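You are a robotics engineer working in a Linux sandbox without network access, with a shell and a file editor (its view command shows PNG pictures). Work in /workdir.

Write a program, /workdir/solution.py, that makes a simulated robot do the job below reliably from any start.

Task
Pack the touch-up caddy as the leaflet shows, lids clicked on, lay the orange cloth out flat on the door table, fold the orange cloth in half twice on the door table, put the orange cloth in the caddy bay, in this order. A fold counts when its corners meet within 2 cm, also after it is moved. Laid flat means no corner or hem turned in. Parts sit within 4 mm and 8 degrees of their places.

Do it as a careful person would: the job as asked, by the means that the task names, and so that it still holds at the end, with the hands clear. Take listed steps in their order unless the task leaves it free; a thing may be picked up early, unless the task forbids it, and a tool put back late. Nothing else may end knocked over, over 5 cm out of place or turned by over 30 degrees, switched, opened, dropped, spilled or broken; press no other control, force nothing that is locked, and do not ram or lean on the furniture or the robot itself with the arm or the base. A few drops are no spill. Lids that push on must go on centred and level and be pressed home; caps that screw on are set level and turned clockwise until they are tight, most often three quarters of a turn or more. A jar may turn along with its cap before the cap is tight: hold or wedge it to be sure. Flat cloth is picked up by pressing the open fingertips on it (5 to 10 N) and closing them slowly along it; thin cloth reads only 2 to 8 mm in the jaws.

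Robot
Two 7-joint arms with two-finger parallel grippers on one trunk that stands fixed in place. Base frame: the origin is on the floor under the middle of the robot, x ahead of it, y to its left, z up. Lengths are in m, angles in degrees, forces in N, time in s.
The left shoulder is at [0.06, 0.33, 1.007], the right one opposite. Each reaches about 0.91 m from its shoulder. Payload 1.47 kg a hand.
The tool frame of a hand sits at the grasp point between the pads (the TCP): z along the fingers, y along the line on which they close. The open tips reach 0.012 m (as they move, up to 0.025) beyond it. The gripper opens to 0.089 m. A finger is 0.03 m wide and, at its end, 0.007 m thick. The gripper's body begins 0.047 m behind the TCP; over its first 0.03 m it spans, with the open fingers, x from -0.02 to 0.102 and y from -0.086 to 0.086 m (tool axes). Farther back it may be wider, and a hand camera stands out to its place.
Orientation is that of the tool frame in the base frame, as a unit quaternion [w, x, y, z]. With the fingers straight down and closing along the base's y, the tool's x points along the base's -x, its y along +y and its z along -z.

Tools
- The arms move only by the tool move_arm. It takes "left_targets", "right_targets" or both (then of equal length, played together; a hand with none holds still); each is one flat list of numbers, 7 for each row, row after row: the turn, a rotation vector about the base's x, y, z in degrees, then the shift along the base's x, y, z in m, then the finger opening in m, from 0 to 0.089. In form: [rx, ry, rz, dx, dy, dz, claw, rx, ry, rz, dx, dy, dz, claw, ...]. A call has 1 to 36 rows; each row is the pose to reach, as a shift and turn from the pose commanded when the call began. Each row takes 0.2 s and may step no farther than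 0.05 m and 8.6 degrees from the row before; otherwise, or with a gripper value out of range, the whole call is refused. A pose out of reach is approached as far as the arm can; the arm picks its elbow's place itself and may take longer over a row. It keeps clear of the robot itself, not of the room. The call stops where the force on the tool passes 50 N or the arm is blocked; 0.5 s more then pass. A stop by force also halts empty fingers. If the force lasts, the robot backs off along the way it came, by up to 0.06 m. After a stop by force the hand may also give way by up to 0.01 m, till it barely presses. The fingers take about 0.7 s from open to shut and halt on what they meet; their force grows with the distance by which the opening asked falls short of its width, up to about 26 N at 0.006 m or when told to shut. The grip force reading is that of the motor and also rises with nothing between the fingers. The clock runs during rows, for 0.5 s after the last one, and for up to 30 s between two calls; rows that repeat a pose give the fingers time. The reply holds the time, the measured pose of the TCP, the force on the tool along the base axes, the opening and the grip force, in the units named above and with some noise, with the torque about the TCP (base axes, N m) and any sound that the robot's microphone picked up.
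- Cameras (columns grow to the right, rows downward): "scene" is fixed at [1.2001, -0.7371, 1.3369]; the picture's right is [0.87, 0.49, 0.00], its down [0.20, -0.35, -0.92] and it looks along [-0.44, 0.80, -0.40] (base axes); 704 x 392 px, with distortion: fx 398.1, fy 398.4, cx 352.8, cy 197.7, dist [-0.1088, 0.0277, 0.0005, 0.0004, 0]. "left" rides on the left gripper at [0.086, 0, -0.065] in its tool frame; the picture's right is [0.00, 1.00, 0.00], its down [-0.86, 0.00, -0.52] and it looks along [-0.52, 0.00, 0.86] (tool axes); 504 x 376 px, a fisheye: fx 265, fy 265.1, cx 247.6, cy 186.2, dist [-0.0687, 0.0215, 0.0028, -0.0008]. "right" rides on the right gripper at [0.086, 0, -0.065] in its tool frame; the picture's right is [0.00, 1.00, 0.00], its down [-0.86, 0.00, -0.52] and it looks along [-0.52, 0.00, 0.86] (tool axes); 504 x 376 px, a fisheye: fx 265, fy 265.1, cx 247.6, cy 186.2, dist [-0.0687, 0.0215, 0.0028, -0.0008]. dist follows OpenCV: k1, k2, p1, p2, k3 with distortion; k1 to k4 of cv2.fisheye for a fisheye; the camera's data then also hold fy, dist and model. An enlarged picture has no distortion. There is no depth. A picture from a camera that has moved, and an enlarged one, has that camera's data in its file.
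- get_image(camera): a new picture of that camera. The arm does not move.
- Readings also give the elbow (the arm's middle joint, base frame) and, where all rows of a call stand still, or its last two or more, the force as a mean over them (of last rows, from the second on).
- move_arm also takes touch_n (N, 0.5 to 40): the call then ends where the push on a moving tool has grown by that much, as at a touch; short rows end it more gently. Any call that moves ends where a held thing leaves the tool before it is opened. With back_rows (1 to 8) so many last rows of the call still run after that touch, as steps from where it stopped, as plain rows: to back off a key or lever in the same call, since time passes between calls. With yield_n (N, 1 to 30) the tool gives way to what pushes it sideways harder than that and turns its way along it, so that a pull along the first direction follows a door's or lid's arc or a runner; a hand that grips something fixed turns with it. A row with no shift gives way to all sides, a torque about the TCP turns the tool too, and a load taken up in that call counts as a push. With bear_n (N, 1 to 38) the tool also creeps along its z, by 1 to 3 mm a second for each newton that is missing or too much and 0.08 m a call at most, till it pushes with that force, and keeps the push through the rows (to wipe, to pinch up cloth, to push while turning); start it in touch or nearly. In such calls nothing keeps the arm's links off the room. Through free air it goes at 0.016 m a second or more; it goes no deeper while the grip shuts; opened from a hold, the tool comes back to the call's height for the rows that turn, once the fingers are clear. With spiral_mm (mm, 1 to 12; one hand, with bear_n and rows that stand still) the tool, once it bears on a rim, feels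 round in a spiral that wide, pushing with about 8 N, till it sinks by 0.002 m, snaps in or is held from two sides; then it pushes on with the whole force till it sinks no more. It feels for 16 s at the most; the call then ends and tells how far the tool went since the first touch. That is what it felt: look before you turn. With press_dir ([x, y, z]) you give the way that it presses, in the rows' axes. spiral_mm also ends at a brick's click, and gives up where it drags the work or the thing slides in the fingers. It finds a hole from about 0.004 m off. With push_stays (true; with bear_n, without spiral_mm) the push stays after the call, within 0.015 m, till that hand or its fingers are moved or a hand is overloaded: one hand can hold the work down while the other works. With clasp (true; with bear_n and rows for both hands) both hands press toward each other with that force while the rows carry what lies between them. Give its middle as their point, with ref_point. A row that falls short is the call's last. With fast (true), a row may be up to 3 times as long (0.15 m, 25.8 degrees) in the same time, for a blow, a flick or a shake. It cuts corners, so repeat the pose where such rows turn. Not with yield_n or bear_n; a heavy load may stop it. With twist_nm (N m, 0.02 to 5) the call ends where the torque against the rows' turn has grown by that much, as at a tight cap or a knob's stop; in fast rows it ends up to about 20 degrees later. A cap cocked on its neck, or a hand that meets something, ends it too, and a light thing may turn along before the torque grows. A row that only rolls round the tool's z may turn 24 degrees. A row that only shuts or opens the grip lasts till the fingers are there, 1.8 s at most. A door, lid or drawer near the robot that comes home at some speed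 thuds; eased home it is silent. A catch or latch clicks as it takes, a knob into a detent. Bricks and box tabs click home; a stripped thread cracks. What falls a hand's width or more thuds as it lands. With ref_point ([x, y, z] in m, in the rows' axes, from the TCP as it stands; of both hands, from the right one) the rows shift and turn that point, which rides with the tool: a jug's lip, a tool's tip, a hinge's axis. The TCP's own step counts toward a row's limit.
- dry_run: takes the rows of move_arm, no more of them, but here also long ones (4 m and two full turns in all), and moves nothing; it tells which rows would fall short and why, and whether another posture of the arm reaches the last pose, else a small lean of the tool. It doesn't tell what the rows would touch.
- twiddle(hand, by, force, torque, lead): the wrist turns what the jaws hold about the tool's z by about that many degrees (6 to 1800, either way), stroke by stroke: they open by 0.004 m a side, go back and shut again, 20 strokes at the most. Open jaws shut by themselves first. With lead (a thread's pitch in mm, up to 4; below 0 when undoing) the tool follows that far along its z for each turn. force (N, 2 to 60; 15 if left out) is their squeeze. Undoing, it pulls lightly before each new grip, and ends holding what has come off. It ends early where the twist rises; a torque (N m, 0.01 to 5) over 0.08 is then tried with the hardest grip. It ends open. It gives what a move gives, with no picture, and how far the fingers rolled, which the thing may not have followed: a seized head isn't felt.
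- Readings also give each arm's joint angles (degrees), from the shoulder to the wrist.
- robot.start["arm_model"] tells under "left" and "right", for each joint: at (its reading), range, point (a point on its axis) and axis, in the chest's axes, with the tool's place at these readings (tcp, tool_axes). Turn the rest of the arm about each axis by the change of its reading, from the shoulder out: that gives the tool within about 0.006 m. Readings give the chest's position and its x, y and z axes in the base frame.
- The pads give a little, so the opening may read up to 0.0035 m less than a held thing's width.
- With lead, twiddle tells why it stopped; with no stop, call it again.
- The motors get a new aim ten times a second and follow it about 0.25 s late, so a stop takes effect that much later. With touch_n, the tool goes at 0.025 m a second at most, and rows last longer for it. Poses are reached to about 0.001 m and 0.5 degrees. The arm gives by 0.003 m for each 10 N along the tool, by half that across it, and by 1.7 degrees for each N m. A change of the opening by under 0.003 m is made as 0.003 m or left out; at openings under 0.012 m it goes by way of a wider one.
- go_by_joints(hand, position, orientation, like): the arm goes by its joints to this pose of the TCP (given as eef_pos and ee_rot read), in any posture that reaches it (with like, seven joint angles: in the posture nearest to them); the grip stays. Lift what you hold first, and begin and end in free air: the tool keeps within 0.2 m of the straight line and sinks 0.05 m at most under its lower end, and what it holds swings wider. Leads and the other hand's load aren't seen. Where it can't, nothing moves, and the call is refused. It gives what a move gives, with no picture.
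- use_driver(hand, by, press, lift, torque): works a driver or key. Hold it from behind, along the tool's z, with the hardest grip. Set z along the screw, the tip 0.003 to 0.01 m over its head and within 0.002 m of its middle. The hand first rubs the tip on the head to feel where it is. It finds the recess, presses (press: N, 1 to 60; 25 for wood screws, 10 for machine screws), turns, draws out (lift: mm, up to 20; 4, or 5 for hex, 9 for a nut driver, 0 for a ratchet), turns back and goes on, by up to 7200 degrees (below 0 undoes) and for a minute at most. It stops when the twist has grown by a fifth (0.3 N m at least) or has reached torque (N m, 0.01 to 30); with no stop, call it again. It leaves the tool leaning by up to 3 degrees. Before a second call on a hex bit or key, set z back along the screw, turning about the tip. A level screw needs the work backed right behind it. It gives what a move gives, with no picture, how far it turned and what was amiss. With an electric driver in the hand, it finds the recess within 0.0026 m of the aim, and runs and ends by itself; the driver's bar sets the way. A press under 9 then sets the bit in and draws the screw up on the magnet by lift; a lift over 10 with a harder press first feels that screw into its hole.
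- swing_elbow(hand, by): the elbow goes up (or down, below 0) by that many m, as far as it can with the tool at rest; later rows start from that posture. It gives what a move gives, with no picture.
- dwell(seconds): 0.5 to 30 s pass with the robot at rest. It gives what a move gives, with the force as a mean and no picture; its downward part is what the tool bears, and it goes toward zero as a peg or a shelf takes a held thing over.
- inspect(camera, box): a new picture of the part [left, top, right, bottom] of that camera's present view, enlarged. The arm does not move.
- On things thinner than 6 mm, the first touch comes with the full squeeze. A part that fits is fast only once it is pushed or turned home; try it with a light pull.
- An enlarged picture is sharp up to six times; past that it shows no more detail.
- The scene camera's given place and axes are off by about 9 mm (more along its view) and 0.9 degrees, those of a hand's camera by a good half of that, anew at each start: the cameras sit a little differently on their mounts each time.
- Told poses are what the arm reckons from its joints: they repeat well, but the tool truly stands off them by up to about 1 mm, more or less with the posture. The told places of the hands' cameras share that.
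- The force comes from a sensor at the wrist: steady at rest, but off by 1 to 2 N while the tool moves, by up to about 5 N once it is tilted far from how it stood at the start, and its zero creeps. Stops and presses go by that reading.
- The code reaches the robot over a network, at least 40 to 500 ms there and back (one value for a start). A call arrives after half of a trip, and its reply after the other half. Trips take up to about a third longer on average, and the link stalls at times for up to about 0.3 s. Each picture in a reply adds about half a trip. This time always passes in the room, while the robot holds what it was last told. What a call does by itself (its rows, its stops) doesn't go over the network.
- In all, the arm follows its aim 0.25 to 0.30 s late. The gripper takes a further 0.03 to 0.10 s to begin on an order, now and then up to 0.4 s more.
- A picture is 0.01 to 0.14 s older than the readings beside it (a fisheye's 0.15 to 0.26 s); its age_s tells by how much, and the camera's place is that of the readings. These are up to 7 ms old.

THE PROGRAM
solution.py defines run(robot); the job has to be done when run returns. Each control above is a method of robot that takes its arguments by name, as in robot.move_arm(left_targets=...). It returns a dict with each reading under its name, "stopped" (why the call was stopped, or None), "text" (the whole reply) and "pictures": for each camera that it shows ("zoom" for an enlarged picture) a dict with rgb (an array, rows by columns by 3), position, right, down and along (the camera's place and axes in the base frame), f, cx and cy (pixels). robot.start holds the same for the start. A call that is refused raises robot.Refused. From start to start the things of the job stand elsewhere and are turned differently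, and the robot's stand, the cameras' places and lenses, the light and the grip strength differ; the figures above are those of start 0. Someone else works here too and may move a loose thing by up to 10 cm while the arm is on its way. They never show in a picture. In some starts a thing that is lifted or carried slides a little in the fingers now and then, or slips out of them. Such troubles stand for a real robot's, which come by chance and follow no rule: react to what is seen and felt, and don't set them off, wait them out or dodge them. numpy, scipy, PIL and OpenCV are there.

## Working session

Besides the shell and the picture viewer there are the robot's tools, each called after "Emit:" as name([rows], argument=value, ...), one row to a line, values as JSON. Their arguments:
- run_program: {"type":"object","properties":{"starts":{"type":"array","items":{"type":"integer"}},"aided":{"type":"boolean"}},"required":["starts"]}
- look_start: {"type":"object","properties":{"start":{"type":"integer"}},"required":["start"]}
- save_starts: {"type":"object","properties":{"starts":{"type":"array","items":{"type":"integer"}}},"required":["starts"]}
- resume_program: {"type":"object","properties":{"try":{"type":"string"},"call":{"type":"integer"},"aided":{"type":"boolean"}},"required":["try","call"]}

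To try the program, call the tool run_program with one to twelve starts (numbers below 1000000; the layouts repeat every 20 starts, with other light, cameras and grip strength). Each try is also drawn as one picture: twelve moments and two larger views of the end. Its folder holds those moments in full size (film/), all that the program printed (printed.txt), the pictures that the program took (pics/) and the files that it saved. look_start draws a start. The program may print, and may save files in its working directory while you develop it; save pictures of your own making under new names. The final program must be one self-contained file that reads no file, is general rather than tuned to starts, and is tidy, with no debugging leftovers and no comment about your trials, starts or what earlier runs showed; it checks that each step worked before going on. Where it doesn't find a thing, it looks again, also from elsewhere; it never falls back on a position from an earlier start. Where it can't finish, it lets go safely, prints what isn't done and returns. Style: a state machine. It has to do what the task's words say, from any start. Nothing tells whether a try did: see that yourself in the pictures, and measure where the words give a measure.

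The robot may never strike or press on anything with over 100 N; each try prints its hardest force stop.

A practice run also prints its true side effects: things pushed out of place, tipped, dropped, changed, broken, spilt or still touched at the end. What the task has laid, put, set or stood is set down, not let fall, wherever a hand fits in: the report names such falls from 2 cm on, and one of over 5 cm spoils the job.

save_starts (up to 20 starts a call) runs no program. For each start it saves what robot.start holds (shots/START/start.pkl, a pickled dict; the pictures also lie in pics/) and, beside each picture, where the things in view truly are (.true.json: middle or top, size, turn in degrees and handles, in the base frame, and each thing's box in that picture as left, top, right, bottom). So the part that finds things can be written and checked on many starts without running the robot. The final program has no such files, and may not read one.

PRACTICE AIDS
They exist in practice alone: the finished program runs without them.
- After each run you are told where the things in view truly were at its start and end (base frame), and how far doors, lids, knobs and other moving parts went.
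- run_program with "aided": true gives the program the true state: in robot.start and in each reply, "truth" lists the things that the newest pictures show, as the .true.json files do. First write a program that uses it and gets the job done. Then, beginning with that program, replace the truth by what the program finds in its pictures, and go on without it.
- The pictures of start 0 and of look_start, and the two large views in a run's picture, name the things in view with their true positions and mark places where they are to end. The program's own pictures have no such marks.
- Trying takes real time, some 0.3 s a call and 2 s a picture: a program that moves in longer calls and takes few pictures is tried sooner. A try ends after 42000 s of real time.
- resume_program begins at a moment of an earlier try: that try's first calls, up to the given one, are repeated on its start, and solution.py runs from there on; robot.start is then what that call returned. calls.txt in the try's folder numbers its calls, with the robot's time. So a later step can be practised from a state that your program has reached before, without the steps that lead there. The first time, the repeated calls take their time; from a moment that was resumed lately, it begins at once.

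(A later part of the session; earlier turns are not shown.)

Emit:
look_start(start=4)

```text
time_s: 0.0
left_eef_pos: [0.1862, 0.7098, 1.1779]
left_ee_rot: [-0.001, 0.0, 1.0, 0.0]
left_contact_force: [0.0, 0.0, 0.0]
left_torque: [0.0, 0.0, 0.0]
left_width: 0.0887
left_gripper_force: 0.0
left_joint angles: [-76.3, -11.3, 3.9, 94.0, 0.7, 97.3, 107.6]
left_elbow: [0.0622, 0.3231, 1.305]
right_eef_pos: [0.3198, 0.024, 1.159]
right_ee_rot: [0.0, 0.0, 1.0, 0.0]
right_contact_force: [0.0, 0.0, 0.0]
right_torque: [0.0, 0.0, 0.0]
right_width: 0.0887
right_gripper_force: 0.0
right_joint angles: [48.1, -5.0, 5.2, 90.8, 0.5, 94.2, -126.6]
right_elbow: [0.074, -0.3069, 1.3029]
chest position: [-0.0, 0.0, 1.007]
chest axes: [[1.0, 0.0004, 0.0], [-0.0004, 1.0, 0.0], [0.0, 0.0, 1.0]]
pictures: runs/003_start4/pics/000_scene.png, runs/003_start4/pics/000_right.png, runs/003_start4/pics/000_left.png
```

View /workdir/runs/003_start4/pics/000_scene.png

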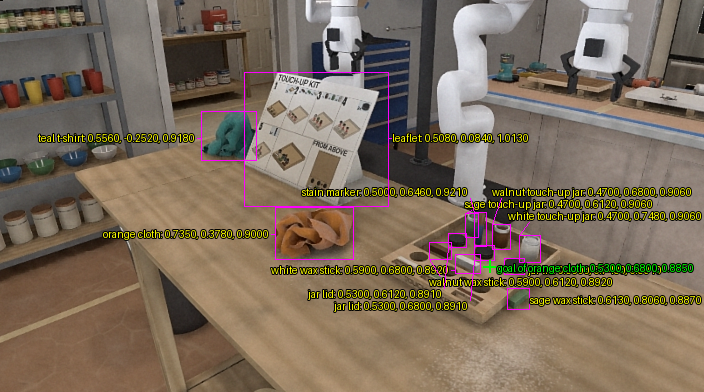

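```bash
cd /workdir; cat > solution.py <<'EOF'
import numpy as np, json
from PIL import Image
def proj(p, X):
    d=np.array(X)-p['position']
    x,y,z=d@p['right'],d@p['down'],d@p['along']
    a,b=x/z,y/z
    k1,k2,p1,p2,k3=p['dist']
    r2=a*a+b*b
    s=1+k1*r2+k2*r2*r2
    return p['cx']+p['f']*a*s, p['cy']+p['f']*b*s
def run(robot):
    st=robot.start
    print([k for k in st])
    th={t['name']:t for t in st['truth']} if isinstance(st['truth'],list) else st['truth']
    print(json.dumps(st['truth'])[:200])
    lf=th['leaflet']
    p=st['pictures']['scene']
    u,v=proj(p,lf['centre'])
    print(u,v)
    r=robot.inspect(camera='scene',box=[int(u-85),int(v-85),int(u+85),int(v+85)])
    print(r['text']); z=r['pictures']['zoom']; print({k:(v if k!='rgb' else v.shape) for k,v in z.items()})
    for du in (-65,0):
        for dv in (-65,-20,20):
            r=robot.inspect(camera='scene',box=[int(u+du),int(v+dv),int(u+du+80),int(v+dv+56)])
    z=r['pictures']['zoom']; print({k:(v if k!='rgb' else v.shape) for k,v in z.items()})
    u,v=proj(p,th['caddy bay']['top'])
    r=robot.inspect(camera='scene',box=[int(u-105),int(v-65),int(u+85),int(v+95)])
    r=robot.inspect(camera='left',box=[150,220,350,370])
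    z=r['pictures']['zoom']; print({k:(v if k!='rgb' else v.shape) for k,v in z.items()})
EOF
```

```text
(no output)
```

Emit:
run_program(starts=[3], aided=true)

```text
start 3: the program ran to its end; ended at 1 s after 9 calls; force stops 0; side effects: none; picture: runs/004_start3/film.png
truly, at the start (base frame, m): white touch-up jar middle [0.47, 0.748, 0.906], turned 90.0 degrees; white wax stick middle [0.59, 0.68, 0.892], turned 90.0 degrees; sage touch-up jar middle [0.47, 0.612, 0.906], turned 90.0 degrees; sage wax stick middle [0.59, 0.748, 0.892], turned 90.0 degrees; walnut touch-up jar middle [0.47, 0.68, 0.906], turned 90.0 degrees; walnut wax stick middle [0.59, 0.612, 0.892], turned 90.0 degrees; stain marker middle [0.5, 0.646, 0.921], turned 90.0 degrees; jar lid middle [0.53, 0.612, 0.891], turned 90.0 degrees; jar lid middle [0.53, 0.68, 0.891], turned 90.0 degrees; jar lid middle [0.53, 0.748, 0.891], turned 90.0 degrees; orange cloth middle [0.733, 0.427, 0.899], its own corners [[0.759, 0.375, 0.881], [0.823, 0.455, 0.882], [0.754, 0.511, 0.887], [0.638, 0.309, 0.881]], 32% lying open; door table top [0.7, 0.5, 0.88], turned 90.0 degrees; caddy bay top [0.53, 0.68, 0.885], turned 90.0 degrees; leaflet middle [0.47, 0.07, 1.013], turned 90.0 degrees; teal t-shirt middle [0.556, -0.252, 0.918], its own corners (two of the hem, then the upper outer ends) [[0.637, -0.264, 0.882], [0.548, -0.279, 0.881], [0.537, -0.152, 0.881], [0.61, -0.327, 0.882]], the middle of its top edge [0.468, -0.192, 0.882], 16% lying open
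truly, at the end (base frame, m): white touch-up jar middle [0.47, 0.748, 0.906], turned 90.0 degrees; white wax stick middle [0.59, 0.68, 0.892], turned 90.0 degrees; sage touch-up jar middle [0.47, 0.612, 0.906], turned 90.0 degrees; sage wax stick middle [0.59, 0.748, 0.892], turned 90.0 degrees; walnut touch-up jar middle [0.47, 0.68, 0.906], turned 90.0 degrees; walnut wax stick middle [0.59, 0.612, 0.892], turned 90.0 degrees; stain marker middle [0.5, 0.646, 0.921], turned 90.0 degrees; jar lid middle [0.53, 0.612, 0.891], turned 90.0 degrees; jar lid middle [0.53, 0.68, 0.891], turned 90.0 degrees; jar lid middle [0.53, 0.748, 0.891], turned 90.0 degrees; orange cloth middle [0.733, 0.427, 0.899], its own corners [[0.759, 0.375, 0.881], [0.823, 0.455, 0.882], [0.754, 0.511, 0.887], [0.638, 0.309, 0.881]], 32% lying open; door table top [0.7, 0.5, 0.88], turned 90.0 degrees; caddy bay top [0.53, 0.68, 0.885], turned 90.0 degrees; leaflet middle [0.47, 0.07, 1.013], turned 90.0 degrees; teal t-shirt middle [0.556, -0.252, 0.918], its own corners (two of the hem, then the upper outer ends) [[0.637, -0.264, 0.882], [0.548, -0.279, 0.881], [0.537, -0.152, 0.881], [0.61, -0.327, 0.882]], the middle of its top edge [0.468, -0.192, 0.882], 16% lying open
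['stopped', 'text', 'time_s', 'left_eef_pos', 'left_ee_rot', 'left_contact_force', 'left_torque', 'left_width', 'left_gripper_force', 'left_joint angles', 'left_elbow', 'right_eef_pos', 'right_ee_rot', 'right_contact_force', 'right_torque', 'right_width', 'right_gripper_force', 'right_joint angles', 'right_elbow', 'chest position', 'chest axes', 'truth', 'pictures', 'arm_model']
[{"name": "white touch-up jar", "centre": [0.47, 0.748, 0.906], "size": [0.035, 0.035, 0.043], "yaw": 90.0, "tilt": 0, "foot_top_z": [0.885, 0.928]}, {"name": "white wax stick", "centre": [0.59, 0.68,
333.1468799187586 120.31656458084439
2.26 times; it has an f, cx and cy of its own
{'position': array([1.2611, 0.9045, 1.6518]), 'right': array([-0.693 ,  0.7209,  0.    ]), 'down': array([ 0.4466,  0.4293, -0.785 ]), 'along': array([-0.5659, -0.544 , -0.6195]), 'f': 1081.8, 'cx': 397.7, 'cy': 373.7, 'age_s': 0.086, 'rgb': (390, 704, 3)}
{'position': array([1.2611, 0.9045, 1.6518]), 'right': array([-0.693 ,  0.7209,  0.    ]), 'down': array([ 0.4466,  0.4293, -0.785 ]), 'along': array([-0.5659, -0.544 , -0.6195]), 'f': 3331.7, 'cx': 210.9, 'cy': 401.9, 'age_s': 0.108, 'rgb': (390, 704, 3)}
{'position': array([0.2364, 0.4648, 1.287 ]), 'right': array([-0.0012,  1.    , -0.002 ]), 'down': array([0.8568, 0.002 , 0.5157]), 'along': array([ 0.5157, -0.0012, -0.8568]), 'f': 493.0, 'cx': 244.8, 'cy': -12.1, 'age_s': 0.179, 'rgb': (504, 504, 3)}
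```

```bash
cd /workdir; ls runs/004_start3 runs/004_start3/*; cat runs/004_start3/calls.txt; python3 -c "
from PIL import Image
import glob
fs=sorted(glob.glob('runs/004_start3/pics/*zoom*.png'))
print(fs)
W=Image.new('RGB',(704*2,390*4))
for k,f in enumerate(fs[:8]):
    W.paste(Image.open(f),((k%2)*704,(k//2)*390))
W.save('tmp/z.png')
"
```

```text
runs/004_start3/calls.txt
runs/004_start3/film.png
runs/004_start3/printed.txt
runs/004_start3/solution.py

runs/004_start3:
calls.txt
film
film.png
pics
printed.txt
solution.py

runs/004_start3/film:
00_0s.png
01_0s.png
02_0s.png
03_0s.png
04_0s.png
05_0s.png
06_1s.png
07_1s.png
08_1s.png
09_1s.png
10_1s.png
11_1s.png

runs/004_start3/pics:
000_left.json
000_left.png
000_right.json
000_right.png
000_scene.json
000_scene.png
001_zoom.json
001_zoom.png
002_zoom.json
002_zoom.png
003_zoom.json
003_zoom.png
004_zoom.json
004_zoom.png
005_zoom.json
005_zoom.png
006_zoom.json
006_zoom.png
007_zoom.json
007_zoom.png
008_zoom.json
008_zoom.png
009_zoom.json
009_zoom.png
1 0.1 s inspect
2 0.2 s inspect
3 0.3 s inspect
4 0.4 s inspect
5 0.5 s inspect
6 0.6 s inspect
7 0.7 s inspect
8 0.8 s inspect
9 0.8 s inspect
['runs/004_start3/pics/001_zoom.png', 'runs/004_start3/pics/002_zoom.png', 'runs/004_start3/pics/003_zoom.png', 'runs/004_start3/pics/004_zoom.png', 'runs/004_start3/pics/005_zoom.png', 'runs/004_start3/pics/006_zoom.png', 'runs/004_start3/pics/007_zoom.png', 'runs/004_start3/pics/008_zoom.png', 'runs/004_start3/pics/009_zoom.png']
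```

View /workdir/tmp/z.png

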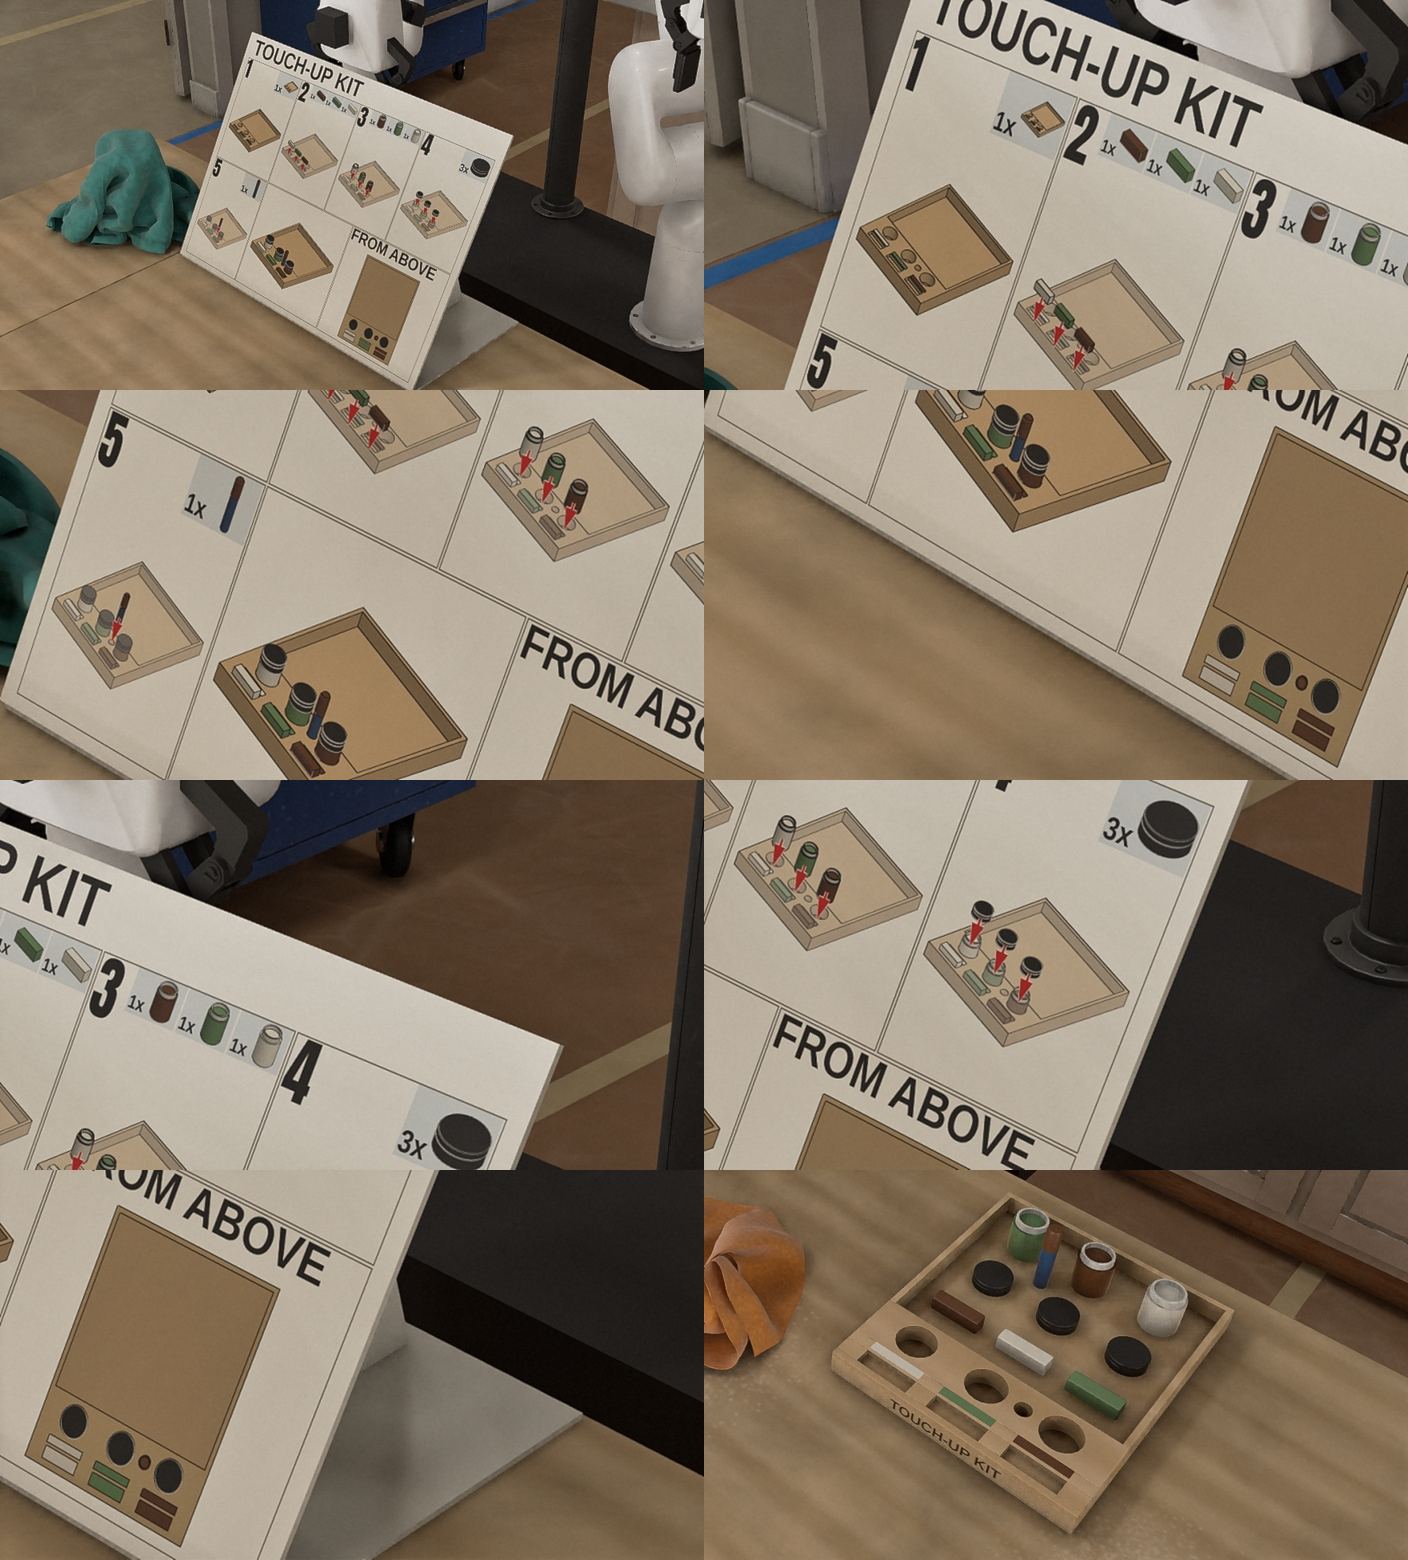

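```bash
cd /workdir; mkdir -p dev
cat > dev/kin.py <<'EOF'
import numpy as np, pickle
from scipy.spatial.transform import Rotation as Rot
from scipy.optimize import least_squares
class Arm:
    def __init__(s, start, side):
        m=start['arm_model'][side]
        s.at=np.radians(m['at']); s.rng=np.radians(m['range'])
        c=np.array(start['chest position'])
        s.pt=np.array(m['point'])+c; s.ax=np.array(m['axis']); s.ax/=np.linalg.norm(s.ax,axis=1)[:,None]
        s.tcp=np.array(m['tcp'])+c; s.R0=np.array(m['tool_axes']).T
    def fk(s,q):
        R=np.eye(3); t=np.zeros(3); pts=[]
        for i in range(7):
            pts.append(R@s.pt[i]+t)
            Ri=Rot.from_rotvec(s.ax[i]*(q[i]-s.at[i])).as_matrix()
            t=t+R@(s.pt[i]-Ri@s.pt[i]); R=R@Ri
        return R@s.tcp+t, R@s.R0, np.array(pts)
    def ik(s,p,R,q0=None):
        q0=s.at if q0 is None else q0
        def f(q):
            a,b,_=s.fk(q)
            return np.r_[a-p,0.2*Rot.from_matrix(b@R.T).as_rotvec(),1e-3*(q-q0)]
        r=least_squares(f,q0,bounds=(s.rng[:,0],s.rng[:,1]))
        return r.x,np.linalg.norm(r.fun[:6])
def tool(yaw,tilt):
    # yaw: heading of the lean; closing axis horizontal
    return Rot.from_euler('z',yaw,degrees=True).as_matrix()@Rot.from_euler('y',-tilt,degrees=True).as_matrix()@np.diag([-1.,1,-1])
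if __name__=='__main__':
    st=pickle.load(open('/workdir/shots/3/start.pkl','rb'))
    L=Arm(st,'left')
    print(np.round(L.pt,4),L.tcp)
    for name,p,yaws in [('slot hi',(0.695,0.75,0.91),(0,90)),('slot hi up',(0.695,0.75,0.98),(0,90)),('jar hi',(0.655,0.75,0.93),(0,35)),('jar hi up',(0.655,0.75,1.0),(0,35)),('stick out',(0.65,0.82,0.9),(0,40,90)),('c',(0.8,0.35,0.9),(0,)),('c',(0.85,0.35,0.9),(0,)),('c',(0.9,0.35,0.9),(0,)),('c',(0.85,0.55,0.9),(15,)),('c',(0.85,0.15,0.9),(-15,))]:
        for yaw in yaws:
            for tilt in range(0,70,3):
                q,e=L.ik(np.array(p),tool(yaw,tilt))
                if e<1.5e-3 and False: pass
                a,b,_=L.fk(q)
                if np.linalg.norm(a-p)<3e-4:
                    print(name,p,'yaw',yaw,'min tilt',tilt,np.round(np.degrees(q)));break
            else: print(name,p,yaw,'none')
EOF
python3 dev/kin.py
```

```text
[[ 0.0601  0.3301  1.0068]
 [ 0.0601  0.3301  1.0068]
 [-0.0059  0.201   1.2614]
 [ 0.0303  0.2303  1.2857]
 [ 0.2661  0.4155  1.4686]
 [ 0.2661  0.4155  1.4686]
 [ 0.3234  0.4651  1.3714]] [0.3231 0.4649 1.2216]
slot hi (0.695, 0.75, 0.91) yaw 0 min tilt 15 [-39.  64.  11.  32.  -1.  72. 145.]
slot hi (0.695, 0.75, 0.91) 90 none
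slot hi up (0.695, 0.75, 0.98) yaw 0 min tilt 21 [-42.  55.  13.  39.   2.  69. 144.]
slot hi up (0.695, 0.75, 0.98) 90 none
jar hi (0.655, 0.75, 0.93) yaw 0 min tilt 9 [-41.  56.  10.  41.  -3.  76. 145.]
jar hi (0.655, 0.75, 0.93) yaw 35 min tilt 6 [-29.  62. -21.  31.  19.  83. 175.]
jar hi up (0.655, 0.75, 1.0) yaw 0 min tilt 15 [-43.  50.  12.  42.  -1.  76. 144.]
jar hi up (0.655, 0.75, 1.0) yaw 35 min tilt 12 [-28.  51. -18.  41.  15.  78. 175.]
stick out (0.65, 0.82, 0.9) yaw 0 min tilt 18 [-47.  64.  12.  35.   1.  68. 137.]
stick out (0.65, 0.82, 0.9) yaw 40 min tilt 15 [-33.  60. -17.  42.  16.  64. 175.]
stick out (0.65, 0.82, 0.9) 90 none
c (0.8, 0.35, 0.9) yaw 0 min tilt 9 [  3.  58. -11.  43.  10.  71. 175.]
c (0.85, 0.35, 0.9) yaw 0 min tilt 21 [  2.  60.  -9.  44.  10.  56. 175.]
c (0.9, 0.35, 0.9) yaw 0 min tilt 33 [  1.  68.  -8.  36.  10.  44. 175.]
c (0.85, 0.55, 0.9) yaw 15 min tilt 27 [-11.  67. -13.  35.  15.  52. 175.]
c (0.85, 0.15, 0.9) yaw -15 min tilt 24 [ 15.  67.  -7.  33.   9.  57. 175.]
```

```bash
cd /workdir; python3 -c "
import pickle
for i in range(20):
    s=pickle.load(open(f'shots/{i}/start.pkl','rb'))
    print(i,s['left_joint angles'],s['left_ee_rot'],s['right_joint angles'],s['pictures']['left']['f'],s['pictures']['left']['rgb'].shape,s['pictures']['scene']['f'])
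"
cat > dev/base.py <<'EOF'
import numpy as np, cv2, json, pickle
from scipy.spatial.transform import Rotation as Rot

def tool(yaw, tilt=0.0, roll=0.0):
    """Fingers down, camera towards heading `yaw`, leaning outward by `tilt`, then rolled about the fingers."""
    return (Rot.from_euler('ZY', [yaw, -tilt], degrees=True).as_matrix() @ np.diag([1., -1, -1])
            @ Rot.from_euler('z', roll, degrees=True).as_matrix())

class Hand:
    def __init__(s, robot, side='left'):
        s.robot, s.side = robot, side
        s.take(robot.start); s.claw = min(0.089, s.width + 0.0003)
    def take(s, r):
        s.r = r
        s.p = np.array(r[s.side + '_eef_pos'])
        w, x, y, z = r[s.side + '_ee_rot']
        s.R = Rot.from_quat([x, y, z, w]).as_matrix()
        s.width = r[s.side + '_width']; s.force = np.array(r[s.side + '_contact_force'])
        s.q = r[s.side + '_joint angles']
        return r
    def path(s, goals, step=0.04, turn=7.0):
        p, R, out = s.p, s.R, []
        for gp, gR in goals:
            gp = p if gp is None else np.array(gp, float); gR = R if gR is None else gR
            rv = Rot.from_matrix(gR @ R.T).as_rotvec()
            n = int(max(1, np.ceil(np.linalg.norm(gp - p) / step), np.ceil(np.degrees(np.linalg.norm(rv)) / turn)))
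            out += [(p + (gp - p) * k / n, Rot.from_rotvec(rv * k / n).as_matrix() @ R) for k in range(1, n + 1)]
            p, R = gp, gR
        return out
    def rows(s, poses):
        out = []
        for p, R in poses:
            out += [*Rot.from_matrix(R @ s.R.T).as_rotvec(degrees=True), *(p - s.p), s.claw]
        return [float(v) for v in out]
    def play(s, poses, **kw):
        while poses:
            part, poses = poses[:34], poses[34:]
            r = s.take(s.robot.move_arm(**{s.side + '_targets': s.rows(part)}, **kw))
            if r['stopped']: break
        return r
    def go(s, p=None, R=None, step=0.04, turn=7.0, **kw):
        return s.play(s.path([(p, R)], step, turn), **kw)
    def grip(s, w, n=1, **kw):
        w0 = s.claw; s.claw = w
        rows = []
        for k in range(1, n + 1): rows += [0, 0, 0, 0, 0, 0, w0 + (w - w0) * k / n]
        return s.take(s.robot.move_arm(**{s.side + '_targets': rows}, **kw))
    def jump(s, p, R, like):
        x, y, z, w = Rot.from_matrix(R).as_quat()
        return s.take(s.robot.go_by_joints(hand=s.side, position=list(map(float, p)), orientation=[w, x, y, z], like=like))
    def say(s, tag=''):
        print(tag, 't', s.r['time_s'], s.p, 'w', s.width, 'F', s.force, 'q', s.q, s.r['stopped'])
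def truth(r):
    d = {}
    for t in r.get('truth', []): d.setdefault(t['name'], t)
    return d
EOF
cat > dev/e1.py <<'EOF'
def run(robot):
    L=Hand(robot); T=truth(robot.start)
    yb=T['caddy bay']['top'][1]
    L.go([L.p[0],L.p[1],1.25]); L.say()
    print(L.r['text']); print(L.r.keys(), L.r.get('pictures',{}).keys())
    r=L.jump([0.5,0.52,1.2],tool(0,30),[-20,0,0,70,0,50,-20]); L.say()
    L.go([0.58,yb,1.15],tool(0,31)); L.say()
    r=robot.get_image(camera='left'); print(r['text'], r.keys())
    r=robot.inspect(camera='left',box=[130,60,380,310])
    L.go([0.62,yb,1.03],tool(0,22)); L.say()
    r=robot.get_image(camera='left')
    r=robot.inspect(camera='left',box=[130,60,380,310])
    c=T['orange cloth']['centre']
    L.go([0.6,0.5,1.15],tool(0,31)); L.go([0.68,0.40,1.15],tool(0,35)); L.say()
    r=robot.get_image(camera='left')
    r=robot.inspect(camera='left',box=[130,60,380,310])
    print(truth(r)['orange cloth'])
EOF
cat dev/base.py dev/e1.py > solution.py
```

```text
0 [-68.0, -12.4, -3.1, 98.1, -0.7, 94.2, 109.0] [0.0, 0.0, 1.0, 0.0] [51.4, 1.1, 4.9, 80.3, -0.1, 98.7, -123.7] 265.0 (376, 504, 3) 398.1
1 [-45.6, -28.2, 10.9, 102.0, 5.3, 105.7, 145.6] [0.0, 0.0, 1.0, 0.0] [46.6, 7.2, 4.1, 86.5, -0.5, 86.3, -129.3] 265.0 (376, 504, 3) 485.5
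2 [-52.0, -26.5, 14.9, 108.0, 6.6, 97.7, 142.2] [0.0, 0.0, 1.0, 0.0] [51.8, 5.0, 5.9, 71.1, -0.7, 103.9, -122.5] 265.0 (376, 504, 3) 473.5
3 [-62.9, -29.7, 21.0, 98.8, 10.8, 109.0, 139.2] [-0.001, -0.001, 1.0, -0.001] [42.9, 1.9, 4.4, 92.9, -0.1, 85.1, -132.8] 265.0 (376, 504, 3) 479.3
4 [-76.3, -11.3, 3.9, 94.0, 0.7, 97.3, 107.6] [-0.001, 0.0, 1.0, 0.0] [48.1, -5.0, 5.2, 90.8, 0.5, 94.2, -126.6] 265.0 (376, 504, 3) 465.6
5 [-66.7, -12.8, -4.2, 99.8, -0.9, 93.0, 109.2] [0.0, 0.0, 1.0, 0.0] [43.1, -2.7, 9.0, 78.5, 0.4, 104.1, -127.7] 265.0 (376, 504, 3) 407.7
6 [-55.0, -27.6, 23.5, 114.4, 10.7, 91.2, 146.4] [0.0, -0.001, 1.0, 0.0] [49.9, -0.1, 3.3, 73.9, 0.0, 106.1, -126.7] 265.0 (376, 504, 3) 457.0
7 [-55.3, -14.3, 19.7, 95.3, 4.8, 98.2, 144.6] [0.0, 0.0, 1.0, 0.0] [52.4, -0.1, 4.1, 85.0, 0.0, 95.1, -123.6] 265.0 (376, 504, 3) 485.5
8 [-78.2, -22.0, 35.0, 90.0, 13.2, 107.7, 139.0] [0.001, 0.0, 1.0, 0.0] [47.8, -3.5, 4.9, 82.1, 0.3, 101.3, -127.3] 265.0 (376, 504, 3) 406.2
9 [-46.3, -35.1, 20.8, 115.2, 11.9, 97.8, 152.7] [0.001, -0.001, 1.0, 0.001] [37.0, 0.2, 6.8, 82.4, 0.0, 97.5, -136.2] 265.0 (376, 504, 3) 463.1
10 [-76.2, -6.7, 4.0, 80.3, 0.5, 106.5, 107.9] [0.0, 0.0, 1.0, 0.0] [43.8, 3.8, 4.2, 87.3, -0.3, 88.9, -132.0] 265.0 (376, 504, 3) 444.4
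11 [82.9, -50.1, -32.7, 99.6, -29.2, 121.9, -136.2] [0.0, 0.002, 1.0, 0.0] [47.1, -5.1, 4.6, 84.5, 0.5, 100.6, -128.1] 265.0 (376, 504, 3) 485.5
12 [-69.0, -13.2, -2.2, 101.9, -0.6, 91.3, 108.8] [0.0, 0.0, 1.0, 0.0] [47.3, -6.4, 4.0, 86.8, 0.5, 99.6, -128.6] 265.0 (376, 504, 3) 485.5
13 [-39.7, -22.3, 13.7, 109.7, 5.1, 92.0, 153.2] [0.0, -0.001, 1.0, 0.0] [43.4, 2.4, 4.1, 92.4, -0.2, 85.2, -132.5] 265.0 (376, 504, 3) 485.5
14 [-69.0, -11.7, -2.3, 95.5, -0.4, 96.2, 108.8] [0.0, -0.001, 1.0, 0.0] [40.7, 2.0, 5.1, 83.7, -0.2, 94.4, -134.2] 265.0 (376, 504, 3) 485.5
15 [-70.7, -19.2, 38.6, 100.2, 11.9, 95.0, 147.2] [-0.001, 0.001, 1.0, 0.0] [45.4, 5.5, 4.2, 88.6, -0.4, 85.9, -130.4] 265.0 (376, 504, 3) 485.5
16 [-58.8, -25.7, 19.3, 112.4, 8.3, 92.0, 138.8] [0.0, 0.002, 1.0, -0.001] [49.4, -4.4, 4.2, 88.9, 0.3, 95.5, -126.5] 265.0 (376, 504, 3) 436.2
17 [-71.0, -30.4, 26.3, 98.8, 13.7, 108.5, 136.6] [0.0, 0.0, 1.0, 0.0] [45.3, 3.8, 11.9, 72.1, -0.8, 104.1, -123.1] 265.0 (376, 504, 3) 485.5
18 [-55.2, -27.6, 17.7, 106.5, 8.2, 99.8, 141.9] [0.0, 0.0, 1.0, 0.0] [45.7, 6.0, 4.3, 88.0, -0.5, 86.0, -130.1] 265.0 (376, 504, 3) 485.5
19 [-34.4, -11.9, 12.8, 96.1, 2.7, 95.5, 158.5] [0.0, -0.001, 1.0, 0.0] [42.1, 2.7, 3.7, 81.2, -0.2, 96.1, -134.2] 265.0 (376, 504, 3) 471.4
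```

Emit:
run_program(starts=[3], aided=true)

```text
start 3: the program ran to its end; ended at 12 s after 12 calls; force stops 0; side effects: none; picture: runs/005_start3/film.png
truly, at the start (base frame, m): white touch-up jar middle [0.47, 0.748, 0.906], turned 90.0 degrees; white wax stick middle [0.59, 0.68, 0.892], turned 90.0 degrees; sage touch-up jar middle [0.47, 0.612, 0.906], turned 90.0 degrees; sage wax stick middle [0.59, 0.748, 0.892], turned 90.0 degrees; walnut touch-up jar middle [0.47, 0.68, 0.906], turned 90.0 degrees; walnut wax stick middle [0.59, 0.612, 0.892], turned 90.0 degrees; stain marker middle [0.5, 0.646, 0.921], turned 90.0 degrees; jar lid middle [0.53, 0.612, 0.891], turned 90.0 degrees; jar lid middle [0.53, 0.68, 0.891], turned 90.0 degrees; jar lid middle [0.53, 0.748, 0.891], turned 90.0 degrees; orange cloth middle [0.733, 0.427, 0.899], its own corners [[0.759, 0.375, 0.881], [0.823, 0.455, 0.882], [0.754, 0.511, 0.887], [0.638, 0.309, 0.881]], 32% lying open; door table top [0.7, 0.5, 0.88], turned 90.0 degrees; caddy bay top [0.53, 0.68, 0.885], turned 90.0 degrees; leaflet middle [0.47, 0.07, 1.013], turned 90.0 degrees; teal t-shirt middle [0.556, -0.252, 0.918], its own corners (two of the hem, then the upper outer ends) [[0.637, -0.264, 0.882], [0.548, -0.279, 0.881], [0.537, -0.152, 0.881], [0.61, -0.327, 0.882]], the middle of its top edge [0.468, -0.192, 0.882], 16% lying open
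truly, at the end (base frame, m): white touch-up jar middle [0.47, 0.748, 0.906], turned 90.0 degrees; white wax stick middle [0.59, 0.68, 0.892], turned 90.0 degrees; sage touch-up jar middle [0.47, 0.612, 0.906], turned 90.0 degrees; sage wax stick middle [0.59, 0.748, 0.892], turned 90.0 degrees; walnut touch-up jar middle [0.47, 0.68, 0.906], turned 90.0 degrees; walnut wax stick middle [0.59, 0.612, 0.892], turned 90.0 degrees; stain marker middle [0.5, 0.646, 0.921], turned 90.0 degrees; jar lid middle [0.53, 0.612, 0.891], turned 90.0 degrees; jar lid middle [0.53, 0.68, 0.891], turned 90.0 degrees; jar lid middle [0.53, 0.748, 0.891], turned 90.0 degrees; orange cloth middle [0.733, 0.427, 0.899], its own corners [[0.759, 0.375, 0.881], [0.823, 0.455, 0.882], [0.754, 0.511, 0.887], [0.638, 0.309, 0.881]], 32% lying open; door table top [0.7, 0.5, 0.88], turned 90.0 degrees; caddy bay top [0.53, 0.68, 0.885], turned 90.0 degrees; leaflet middle [0.47, 0.07, 1.013], turned 90.0 degrees; teal t-shirt middle [0.556, -0.252, 0.918], its own corners (two of the hem, then the upper outer ends) [[0.637, -0.264, 0.882], [0.548, -0.279, 0.881], [0.537, -0.152, 0.881], [0.61, -0.327, 0.882]], the middle of its top edge [0.468, -0.192, 0.882], 16% lying open; touch-up caddy middle [0.57, 0.68, 0.892], turned 90.0 degrees
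 t 0.8 [0.3232 0.4648 1.2497] w 0.0887 F [-0.1  0.4 -0.1] q [-63.2, -26.4, 21.3, 91.2, 10.1, 113.4, 140.2] None
time_s: 0.8
left_eef_pos: [0.3232, 0.4648, 1.2497]
left_ee_rot: [-0.001, -0.001, 1.0, -0.001]
left_contact_force: [-0.1, 0.4, -0.1]
left_torque: [-0.05, -0.01, -0.01]
left_width: 0.0887
left_gripper_force: 0.0
left_joint angles: [-63.2, -26.4, 21.3, 91.2, 10.1, 113.4, 140.2]
left_elbow: [0.0382, 0.244, 1.291]
right_eef_pos: [0.3905, 0.0266, 1.0992]
right_ee_rot: [0.0, -0.001, 1.0, 0.0]
right_contact_force: [-0.1, 0.0, 0.0]
right_torque: [0.0, -0.02, 0.0]
right_width: 0.0887
right_gripper_force: 0.0
right_joint angles: [42.9, 2.0, 4.4, 92.9, -0.1, 85.1, -132.8]
right_elbow: [0.1028, -0.2847, 1.2979]
left joints allow a turn about the tool's z of: [360.0, -90.0]
chest position: [0.0001, 0.0001, 1.0068]
chest axes: [[1.0, 0.0, 0.0], [0.0, 1.0, 0.0], [0.0, 0.0, 1.0]]
dict_keys(['stopped', 'text', 'time_s', 'left_eef_pos', 'left_ee_rot', 'left_contact_force', 'left_torque', 'left_width', 'left_gripper_force', 'left_joint angles', 'left_elbow', 'right_eef_pos', 'right_ee_rot', 'right_contact_force', 'right_torque', 'right_width', 'right_gripper_force', 'right_joint angles', 'right_elbow', "left joints allow a turn about the tool's z of", 'chest position', 'chest axes', 'truth', 'pictures']) dict_keys([])
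 t 5.0 [0.4999 0.5201 1.2   ] w 0.0887 F [ 0.2  0.4 -0.1] q [-36.9, -18.2, 5.8, 107.6, 18.4, 65.2, -34.8] None
 t 6.6 [0.58   0.6799 1.1517] w 0.0887 F [ 0.7 -0.2  0. ] q [-39.8, 11.4, -0.6, 82.8, 22.0, 63.1, -46.5] None
taken dict_keys(['stopped', 'text', 'taken', 'truth', 'pictures'])
 t 8.3 [0.6202 0.6801 1.0281] w 0.0887 F [ 0.1  0.1 -0.4] q [-38.2, 22.7, 2.9, 83.5, 14.1, 56.4, -41.8] None
 t 12.1 [0.6795 0.4006 1.1496] w 0.0887 F [0.3 0.6 0. ] q [-22.1, 3.5, 14.9, 97.4, 5.1, 44.6, -10.0] None
{'name': 'orange cloth', 'centre': [0.733, 0.427, 0.899], 'corners': [[0.62, 0.453, 0.892], [0.638, 0.309, 0.881], [0.823, 0.402, 0.881], [0.779, 0.505, 0.886]], 'top_z': 0.95, 'own_corners': [[0.759, 0.375, 0.881], [0.823, 0.455, 0.882], [0.754, 0.511, 0.887], [0.638, 0.309, 0.881]], 'lies_open': 0.32}
```

```bash
cd /workdir; ls runs/005*/pics; cat runs/005*/calls.txt
```

```text
000_left.json
000_left.png
000_right.json
000_right.png
000_scene.json
000_scene.png
005_left.json
005_left.png
006_zoom.json
006_zoom.png
008_left.json
008_left.png
009_zoom.json
009_zoom.png
013_left.json
013_left.png
014_zoom.json
014_zoom.png
1 0.8 s move_arm
2 5.0 s go_by_joints
3 6.6 s move_arm
4 6.7 s get_image
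5 6.8 s inspect
6 8.3 s move_arm
7 8.4 s get_image
8 8.5 s inspect
9 10.5 s move_arm
10 12.1 s move_arm
11 12.1 s get_image
12 12.2 s inspect
```

```bash
cd /workdir; cat > dev/sheet.py <<'EOF'
import sys,glob
from PIL import Image, ImageDraw
def sheet(fs,out='/workdir/tmp/z.png',cols=3,w=504,h=None):
    ims=[Image.open(f).convert('RGB') for f in fs]
    ims=[im.resize((w,int(im.height*w/im.width)),Image.LANCZOS) if im.width!=w else im for im in ims]
    rows=[ims[i:i+cols] for i in range(0,len(ims),cols)]
    H=sum(max(i.height for i in r) for r in rows)
    W=Image.new('RGB',(w*min(cols,len(ims)),H)); y=0;k=0
    for r in rows:
        for j,im in enumerate(r):
            W.paste(im,(j*w,y)); ImageDraw.Draw(W).text((j*w+3,y+2),fs[k].split('/')[-1][:-4],fill=(255,255,0)); k+=1
        y+=max(i.height for i in r)
    W.save(out)
if __name__=='__main__':
    cols=int(sys.argv[1]); w=int(sys.argv[2]); sheet(sys.argv[3:],cols=cols,w=w)
EOF
p=runs/005_start3/pics; python3 dev/sheet.py 3 504 $p/005_left.png $p/008_left.png $p/013_left.png $p/*zoom.png; cat $p/006_zoom.json
```

```text
{"position": [0.6206, 0.6801, 1.2488], "right": [-0.001, -1.0, 0.001], "down": [-1.0, 0.001, 0.0073], "along": [-0.0073, -0.001, -1.0], "f": 429.4, "cx": 233.6, "cy": 254.8, "age_s": 0.178}
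```

View /workdir/tmp/z.png

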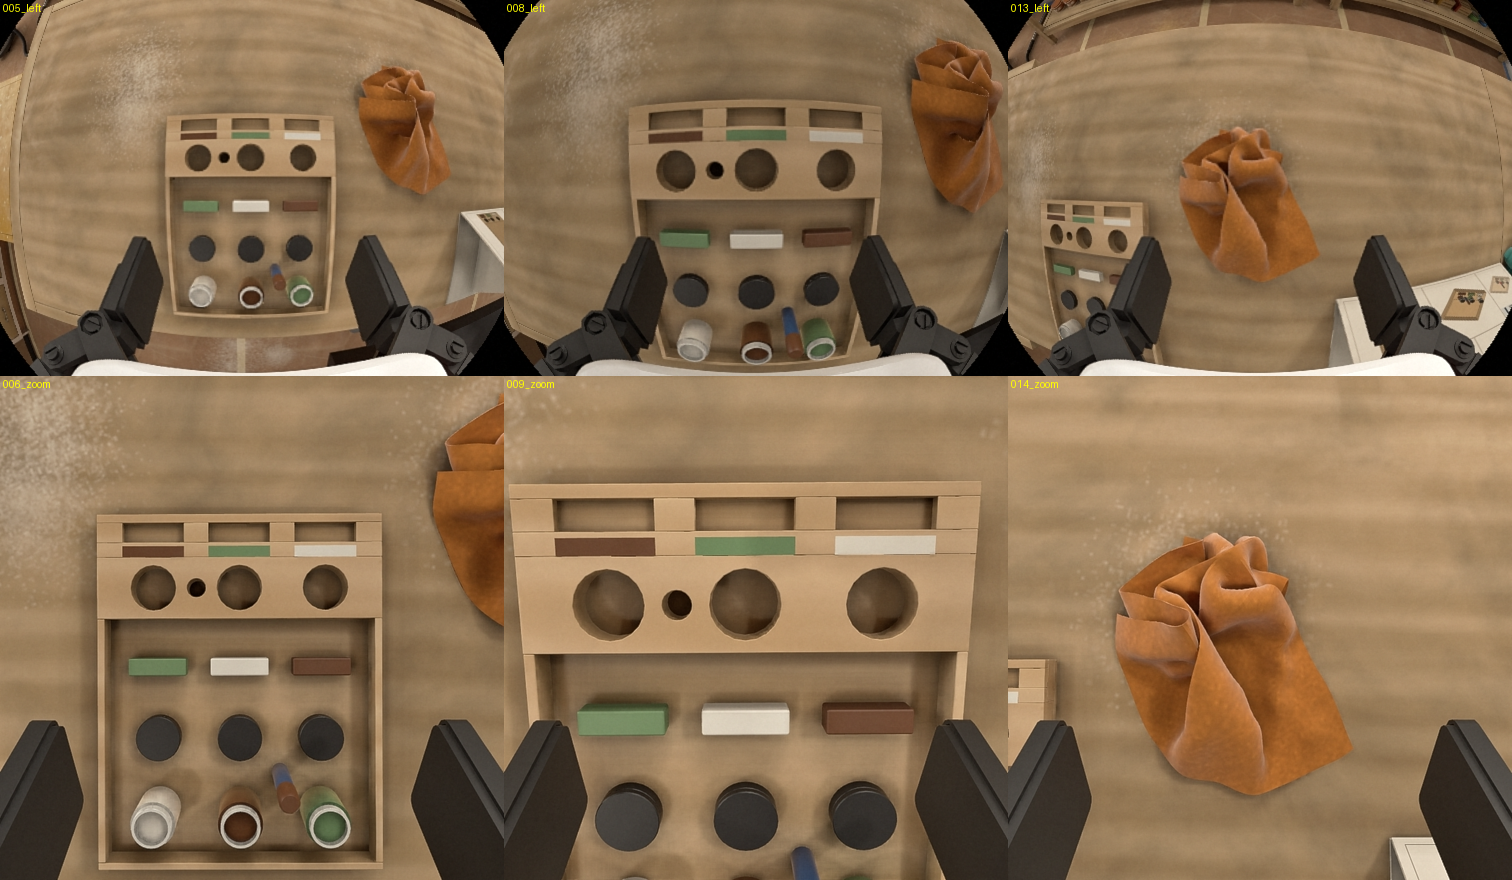

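```bash
cd /workdir; cat >> dev/base.py <<'EOF'
def cl(robot, tag='', cam='scene'):
    r = robot.get_image(camera=cam); c = truth(r).get('orange cloth')
    print(tag, 'CLOTH', None if c is None else (c['own_corners'], c['lies_open'], c['top_z']))
    return c
EOF
cat > dev/e2.py <<'EOF'
import time
def run(robot):
    t0=time.time()
    L=Hand(robot)
    c=np.array([0.638,0.309]); d=np.array([0.2,1.0]); d/=np.linalg.norm(d)
    g=c+0.025*d
    R=tool(0,0)
    L.claw=0.04
    L.go([*g,0.93],R); L.say('above')
    L.go([*g,0.88],R,step=0.01,touch_n=3); L.say('touch'); print(L.r['text'].split('\n')[0:2], time.time()-t0)
    robot.get_image(camera='left')
    L.grip(0.04,2,bear_n=7); L.say('bear')
    L.grip(0.0,10,bear_n=7); L.say('shut'); print(L.r['left_gripper_force'], time.time()-t0)
    robot.get_image(camera='left')
    L.go(L.p+[0,0,0.05],step=0.015); L.say('lift')
    cl(robot,'lift','left')
    L.go([0.7,0.42,1.15],step=0.03); L.say('lift')
    cl(robot,'lift'); print(time.time()-t0)
    L.go([0.7,0.42,1.36],tool(0,40),step=0.03); L.say('lift')
    robot.dwell(seconds=2)
    cl(robot,'lift'); cl(robot,'lift','left'); print(time.time()-t0)
EOF
cat dev/base.py dev/e2.py > solution.py
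```

```text
(no output)
```

Emit:
resume_program(try="runs/005_start3", call=12, aided=true)

```text
start 3: the program ran to its end; ended at 29 s after 14 calls; force stops 0; side effects: tu cloth is still touched; picture: runs/006_start3/film.png
truly, at the start (base frame, m): white touch-up jar middle [0.47, 0.748, 0.906], turned 90.0 degrees; white wax stick middle [0.59, 0.68, 0.892], turned 90.0 degrees; sage touch-up jar middle [0.47, 0.612, 0.906], turned 90.0 degrees; sage wax stick middle [0.59, 0.748, 0.892], turned 90.0 degrees; walnut touch-up jar middle [0.47, 0.68, 0.906], turned 90.0 degrees; walnut wax stick middle [0.59, 0.612, 0.892], turned 90.0 degrees; stain marker middle [0.5, 0.646, 0.921], turned 90.0 degrees; jar lid middle [0.53, 0.612, 0.891], turned 90.0 degrees; jar lid middle [0.53, 0.68, 0.891], turned 90.0 degrees; jar lid middle [0.53, 0.748, 0.891], turned 90.0 degrees; orange cloth middle [0.733, 0.427, 0.899], its own corners [[0.759, 0.375, 0.881], [0.823, 0.455, 0.882], [0.754, 0.511, 0.887], [0.638, 0.309, 0.881]], 32% lying open; door table top [0.7, 0.5, 0.88], turned 90.0 degrees; caddy bay top [0.53, 0.68, 0.885], turned 90.0 degrees; leaflet middle [0.47, 0.07, 1.013], turned 90.0 degrees; teal t-shirt middle [0.556, -0.252, 0.918], its own corners (two of the hem, then the upper outer ends) [[0.637, -0.264, 0.882], [0.548, -0.279, 0.881], [0.537, -0.152, 0.881], [0.61, -0.327, 0.882]], the middle of its top edge [0.468, -0.192, 0.882], 16% lying open
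truly, at the end (base frame, m): white touch-up jar middle [0.47, 0.748, 0.906], turned 90.0 degrees; white wax stick middle [0.59, 0.68, 0.892], turned 90.0 degrees; sage touch-up jar middle [0.47, 0.612, 0.906], turned 90.0 degrees; sage wax stick middle [0.59, 0.748, 0.892], turned 90.0 degrees; walnut touch-up jar middle [0.47, 0.68, 0.906], turned 90.0 degrees; walnut wax stick middle [0.59, 0.612, 0.892], turned 90.0 degrees; stain marker middle [0.5, 0.646, 0.921], turned 90.0 degrees; jar lid middle [0.53, 0.612, 0.891], turned 90.0 degrees; jar lid middle [0.53, 0.68, 0.891], turned 90.0 degrees; jar lid middle [0.53, 0.748, 0.891], turned 90.0 degrees; orange cloth middle [0.733, 0.411, 1.111], its own corners [[0.802, 0.459, 1.073], [0.718, 0.375, 0.912], [0.687, 0.382, 1.016], [0.712, 0.408, 1.283]], 13% lying open; door table top [0.7, 0.5, 0.88], turned 90.0 degrees; caddy bay top [0.53, 0.68, 0.885], turned 90.0 degrees; leaflet middle [0.47, 0.07, 1.013], turned 90.0 degrees; teal t-shirt middle [0.556, -0.252, 0.918], its own corners (two of the hem, then the upper outer ends) [[0.637, -0.264, 0.882], [0.548, -0.279, 0.881], [0.537, -0.152, 0.881], [0.61, -0.327, 0.882]], the middle of its top edge [0.468, -0.192, 0.882], 16% lying open
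above t 14.1 [0.643  0.3349 0.9308] w 0.0401 F [0.1 0.4 0.4] q [-12.9, 24.2, 15.0, 91.8, -6.5, 65.0, 3.6] None
touch t 16.1 [0.6437 0.3336 0.9048] w 0.0401 F [ 0.  -0.5  0.9] q [-12.5, 25.7, 14.6, 94.0, -7.2, 61.5, 4.1] stopped in row 4 (left hand): the force on the tool changed by as much as was asked; the commanded pose now lies on the row's line, as far along as the tool got
['time_s: 16.1', 'left_eef_pos: [0.6437, 0.3336, 0.9048]'] 17.781462907791138
bear t 17.1 [0.6438 0.3332 0.9046] w 0.0401 F [-1.3  0.8  6.9] q [-12.4, 25.6, 14.6, 94.2, -7.3, 61.1, 4.3] None
shut t 20.3 [0.644  0.3334 0.9052] w 0.002 F [0.  1.  6.7] q [-12.2, 25.5, 14.4, 94.3, -7.5, 61.1, 4.5] None
26.7 64.6465585231781
lift t 21.8 [0.6425 0.3331 0.9495] w 0.002 F [-0.1  0.1 -0.2] q [-12.1, 23.4, 14.6, 89.8, -6.5, 67.9, 3.9] None
lift CLOTH ([[0.76, 0.379, 0.881], [0.824, 0.453, 0.882], [0.736, 0.514, 0.881], [0.639, 0.325, 0.916]], 0.32, 0.946)
lift t 24.1 [0.6846 0.3979 1.0988] w 0.002 F [ 0.2 -0.1 -0.1] q [-8.1, 50.7, 10.8, 18.8, -9.1, 110.9, -4.4] None
lift CLOTH ([[0.759, 0.38, 0.881], [0.824, 0.453, 0.882], [0.624, 0.507, 0.881], [0.681, 0.39, 1.066]], 0.23, 1.085)
113.52312397956848
lift t 26.4 [0.6968 0.4164 1.3132] w 0.002 F [ 0.6  0.3 -0.6] q [-12.7, 32.2, 9.6, 24.9, -1.9, 90.1, -6.5] None
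lift CLOTH ([[0.799, 0.463, 1.073], [0.717, 0.378, 0.912], [0.685, 0.386, 1.016], [0.712, 0.408, 1.283]], 0.13, 1.32)
lift CLOTH ([[0.801, 0.46, 1.073], [0.718, 0.376, 0.912], [0.686, 0.383, 1.016], [0.712, 0.408, 1.283]], 0.13, 1.32)
166.92475986480713
```

```bash
cd /workdir; d=$(ls -d runs/* | tail -1); ls $d/pics/*.png; python3 dev/sheet.py 3 600 $(ls $d/pics/*.png | tail -7)
```

```text
runs/006_start3/pics/015_zoom.png
runs/006_start3/pics/019_left.png
runs/006_start3/pics/022_left.png
runs/006_start3/pics/025_left.png
runs/006_start3/pics/027_scene.png
runs/006_start3/pics/030_scene.png
runs/006_start3/pics/031_left.png
```

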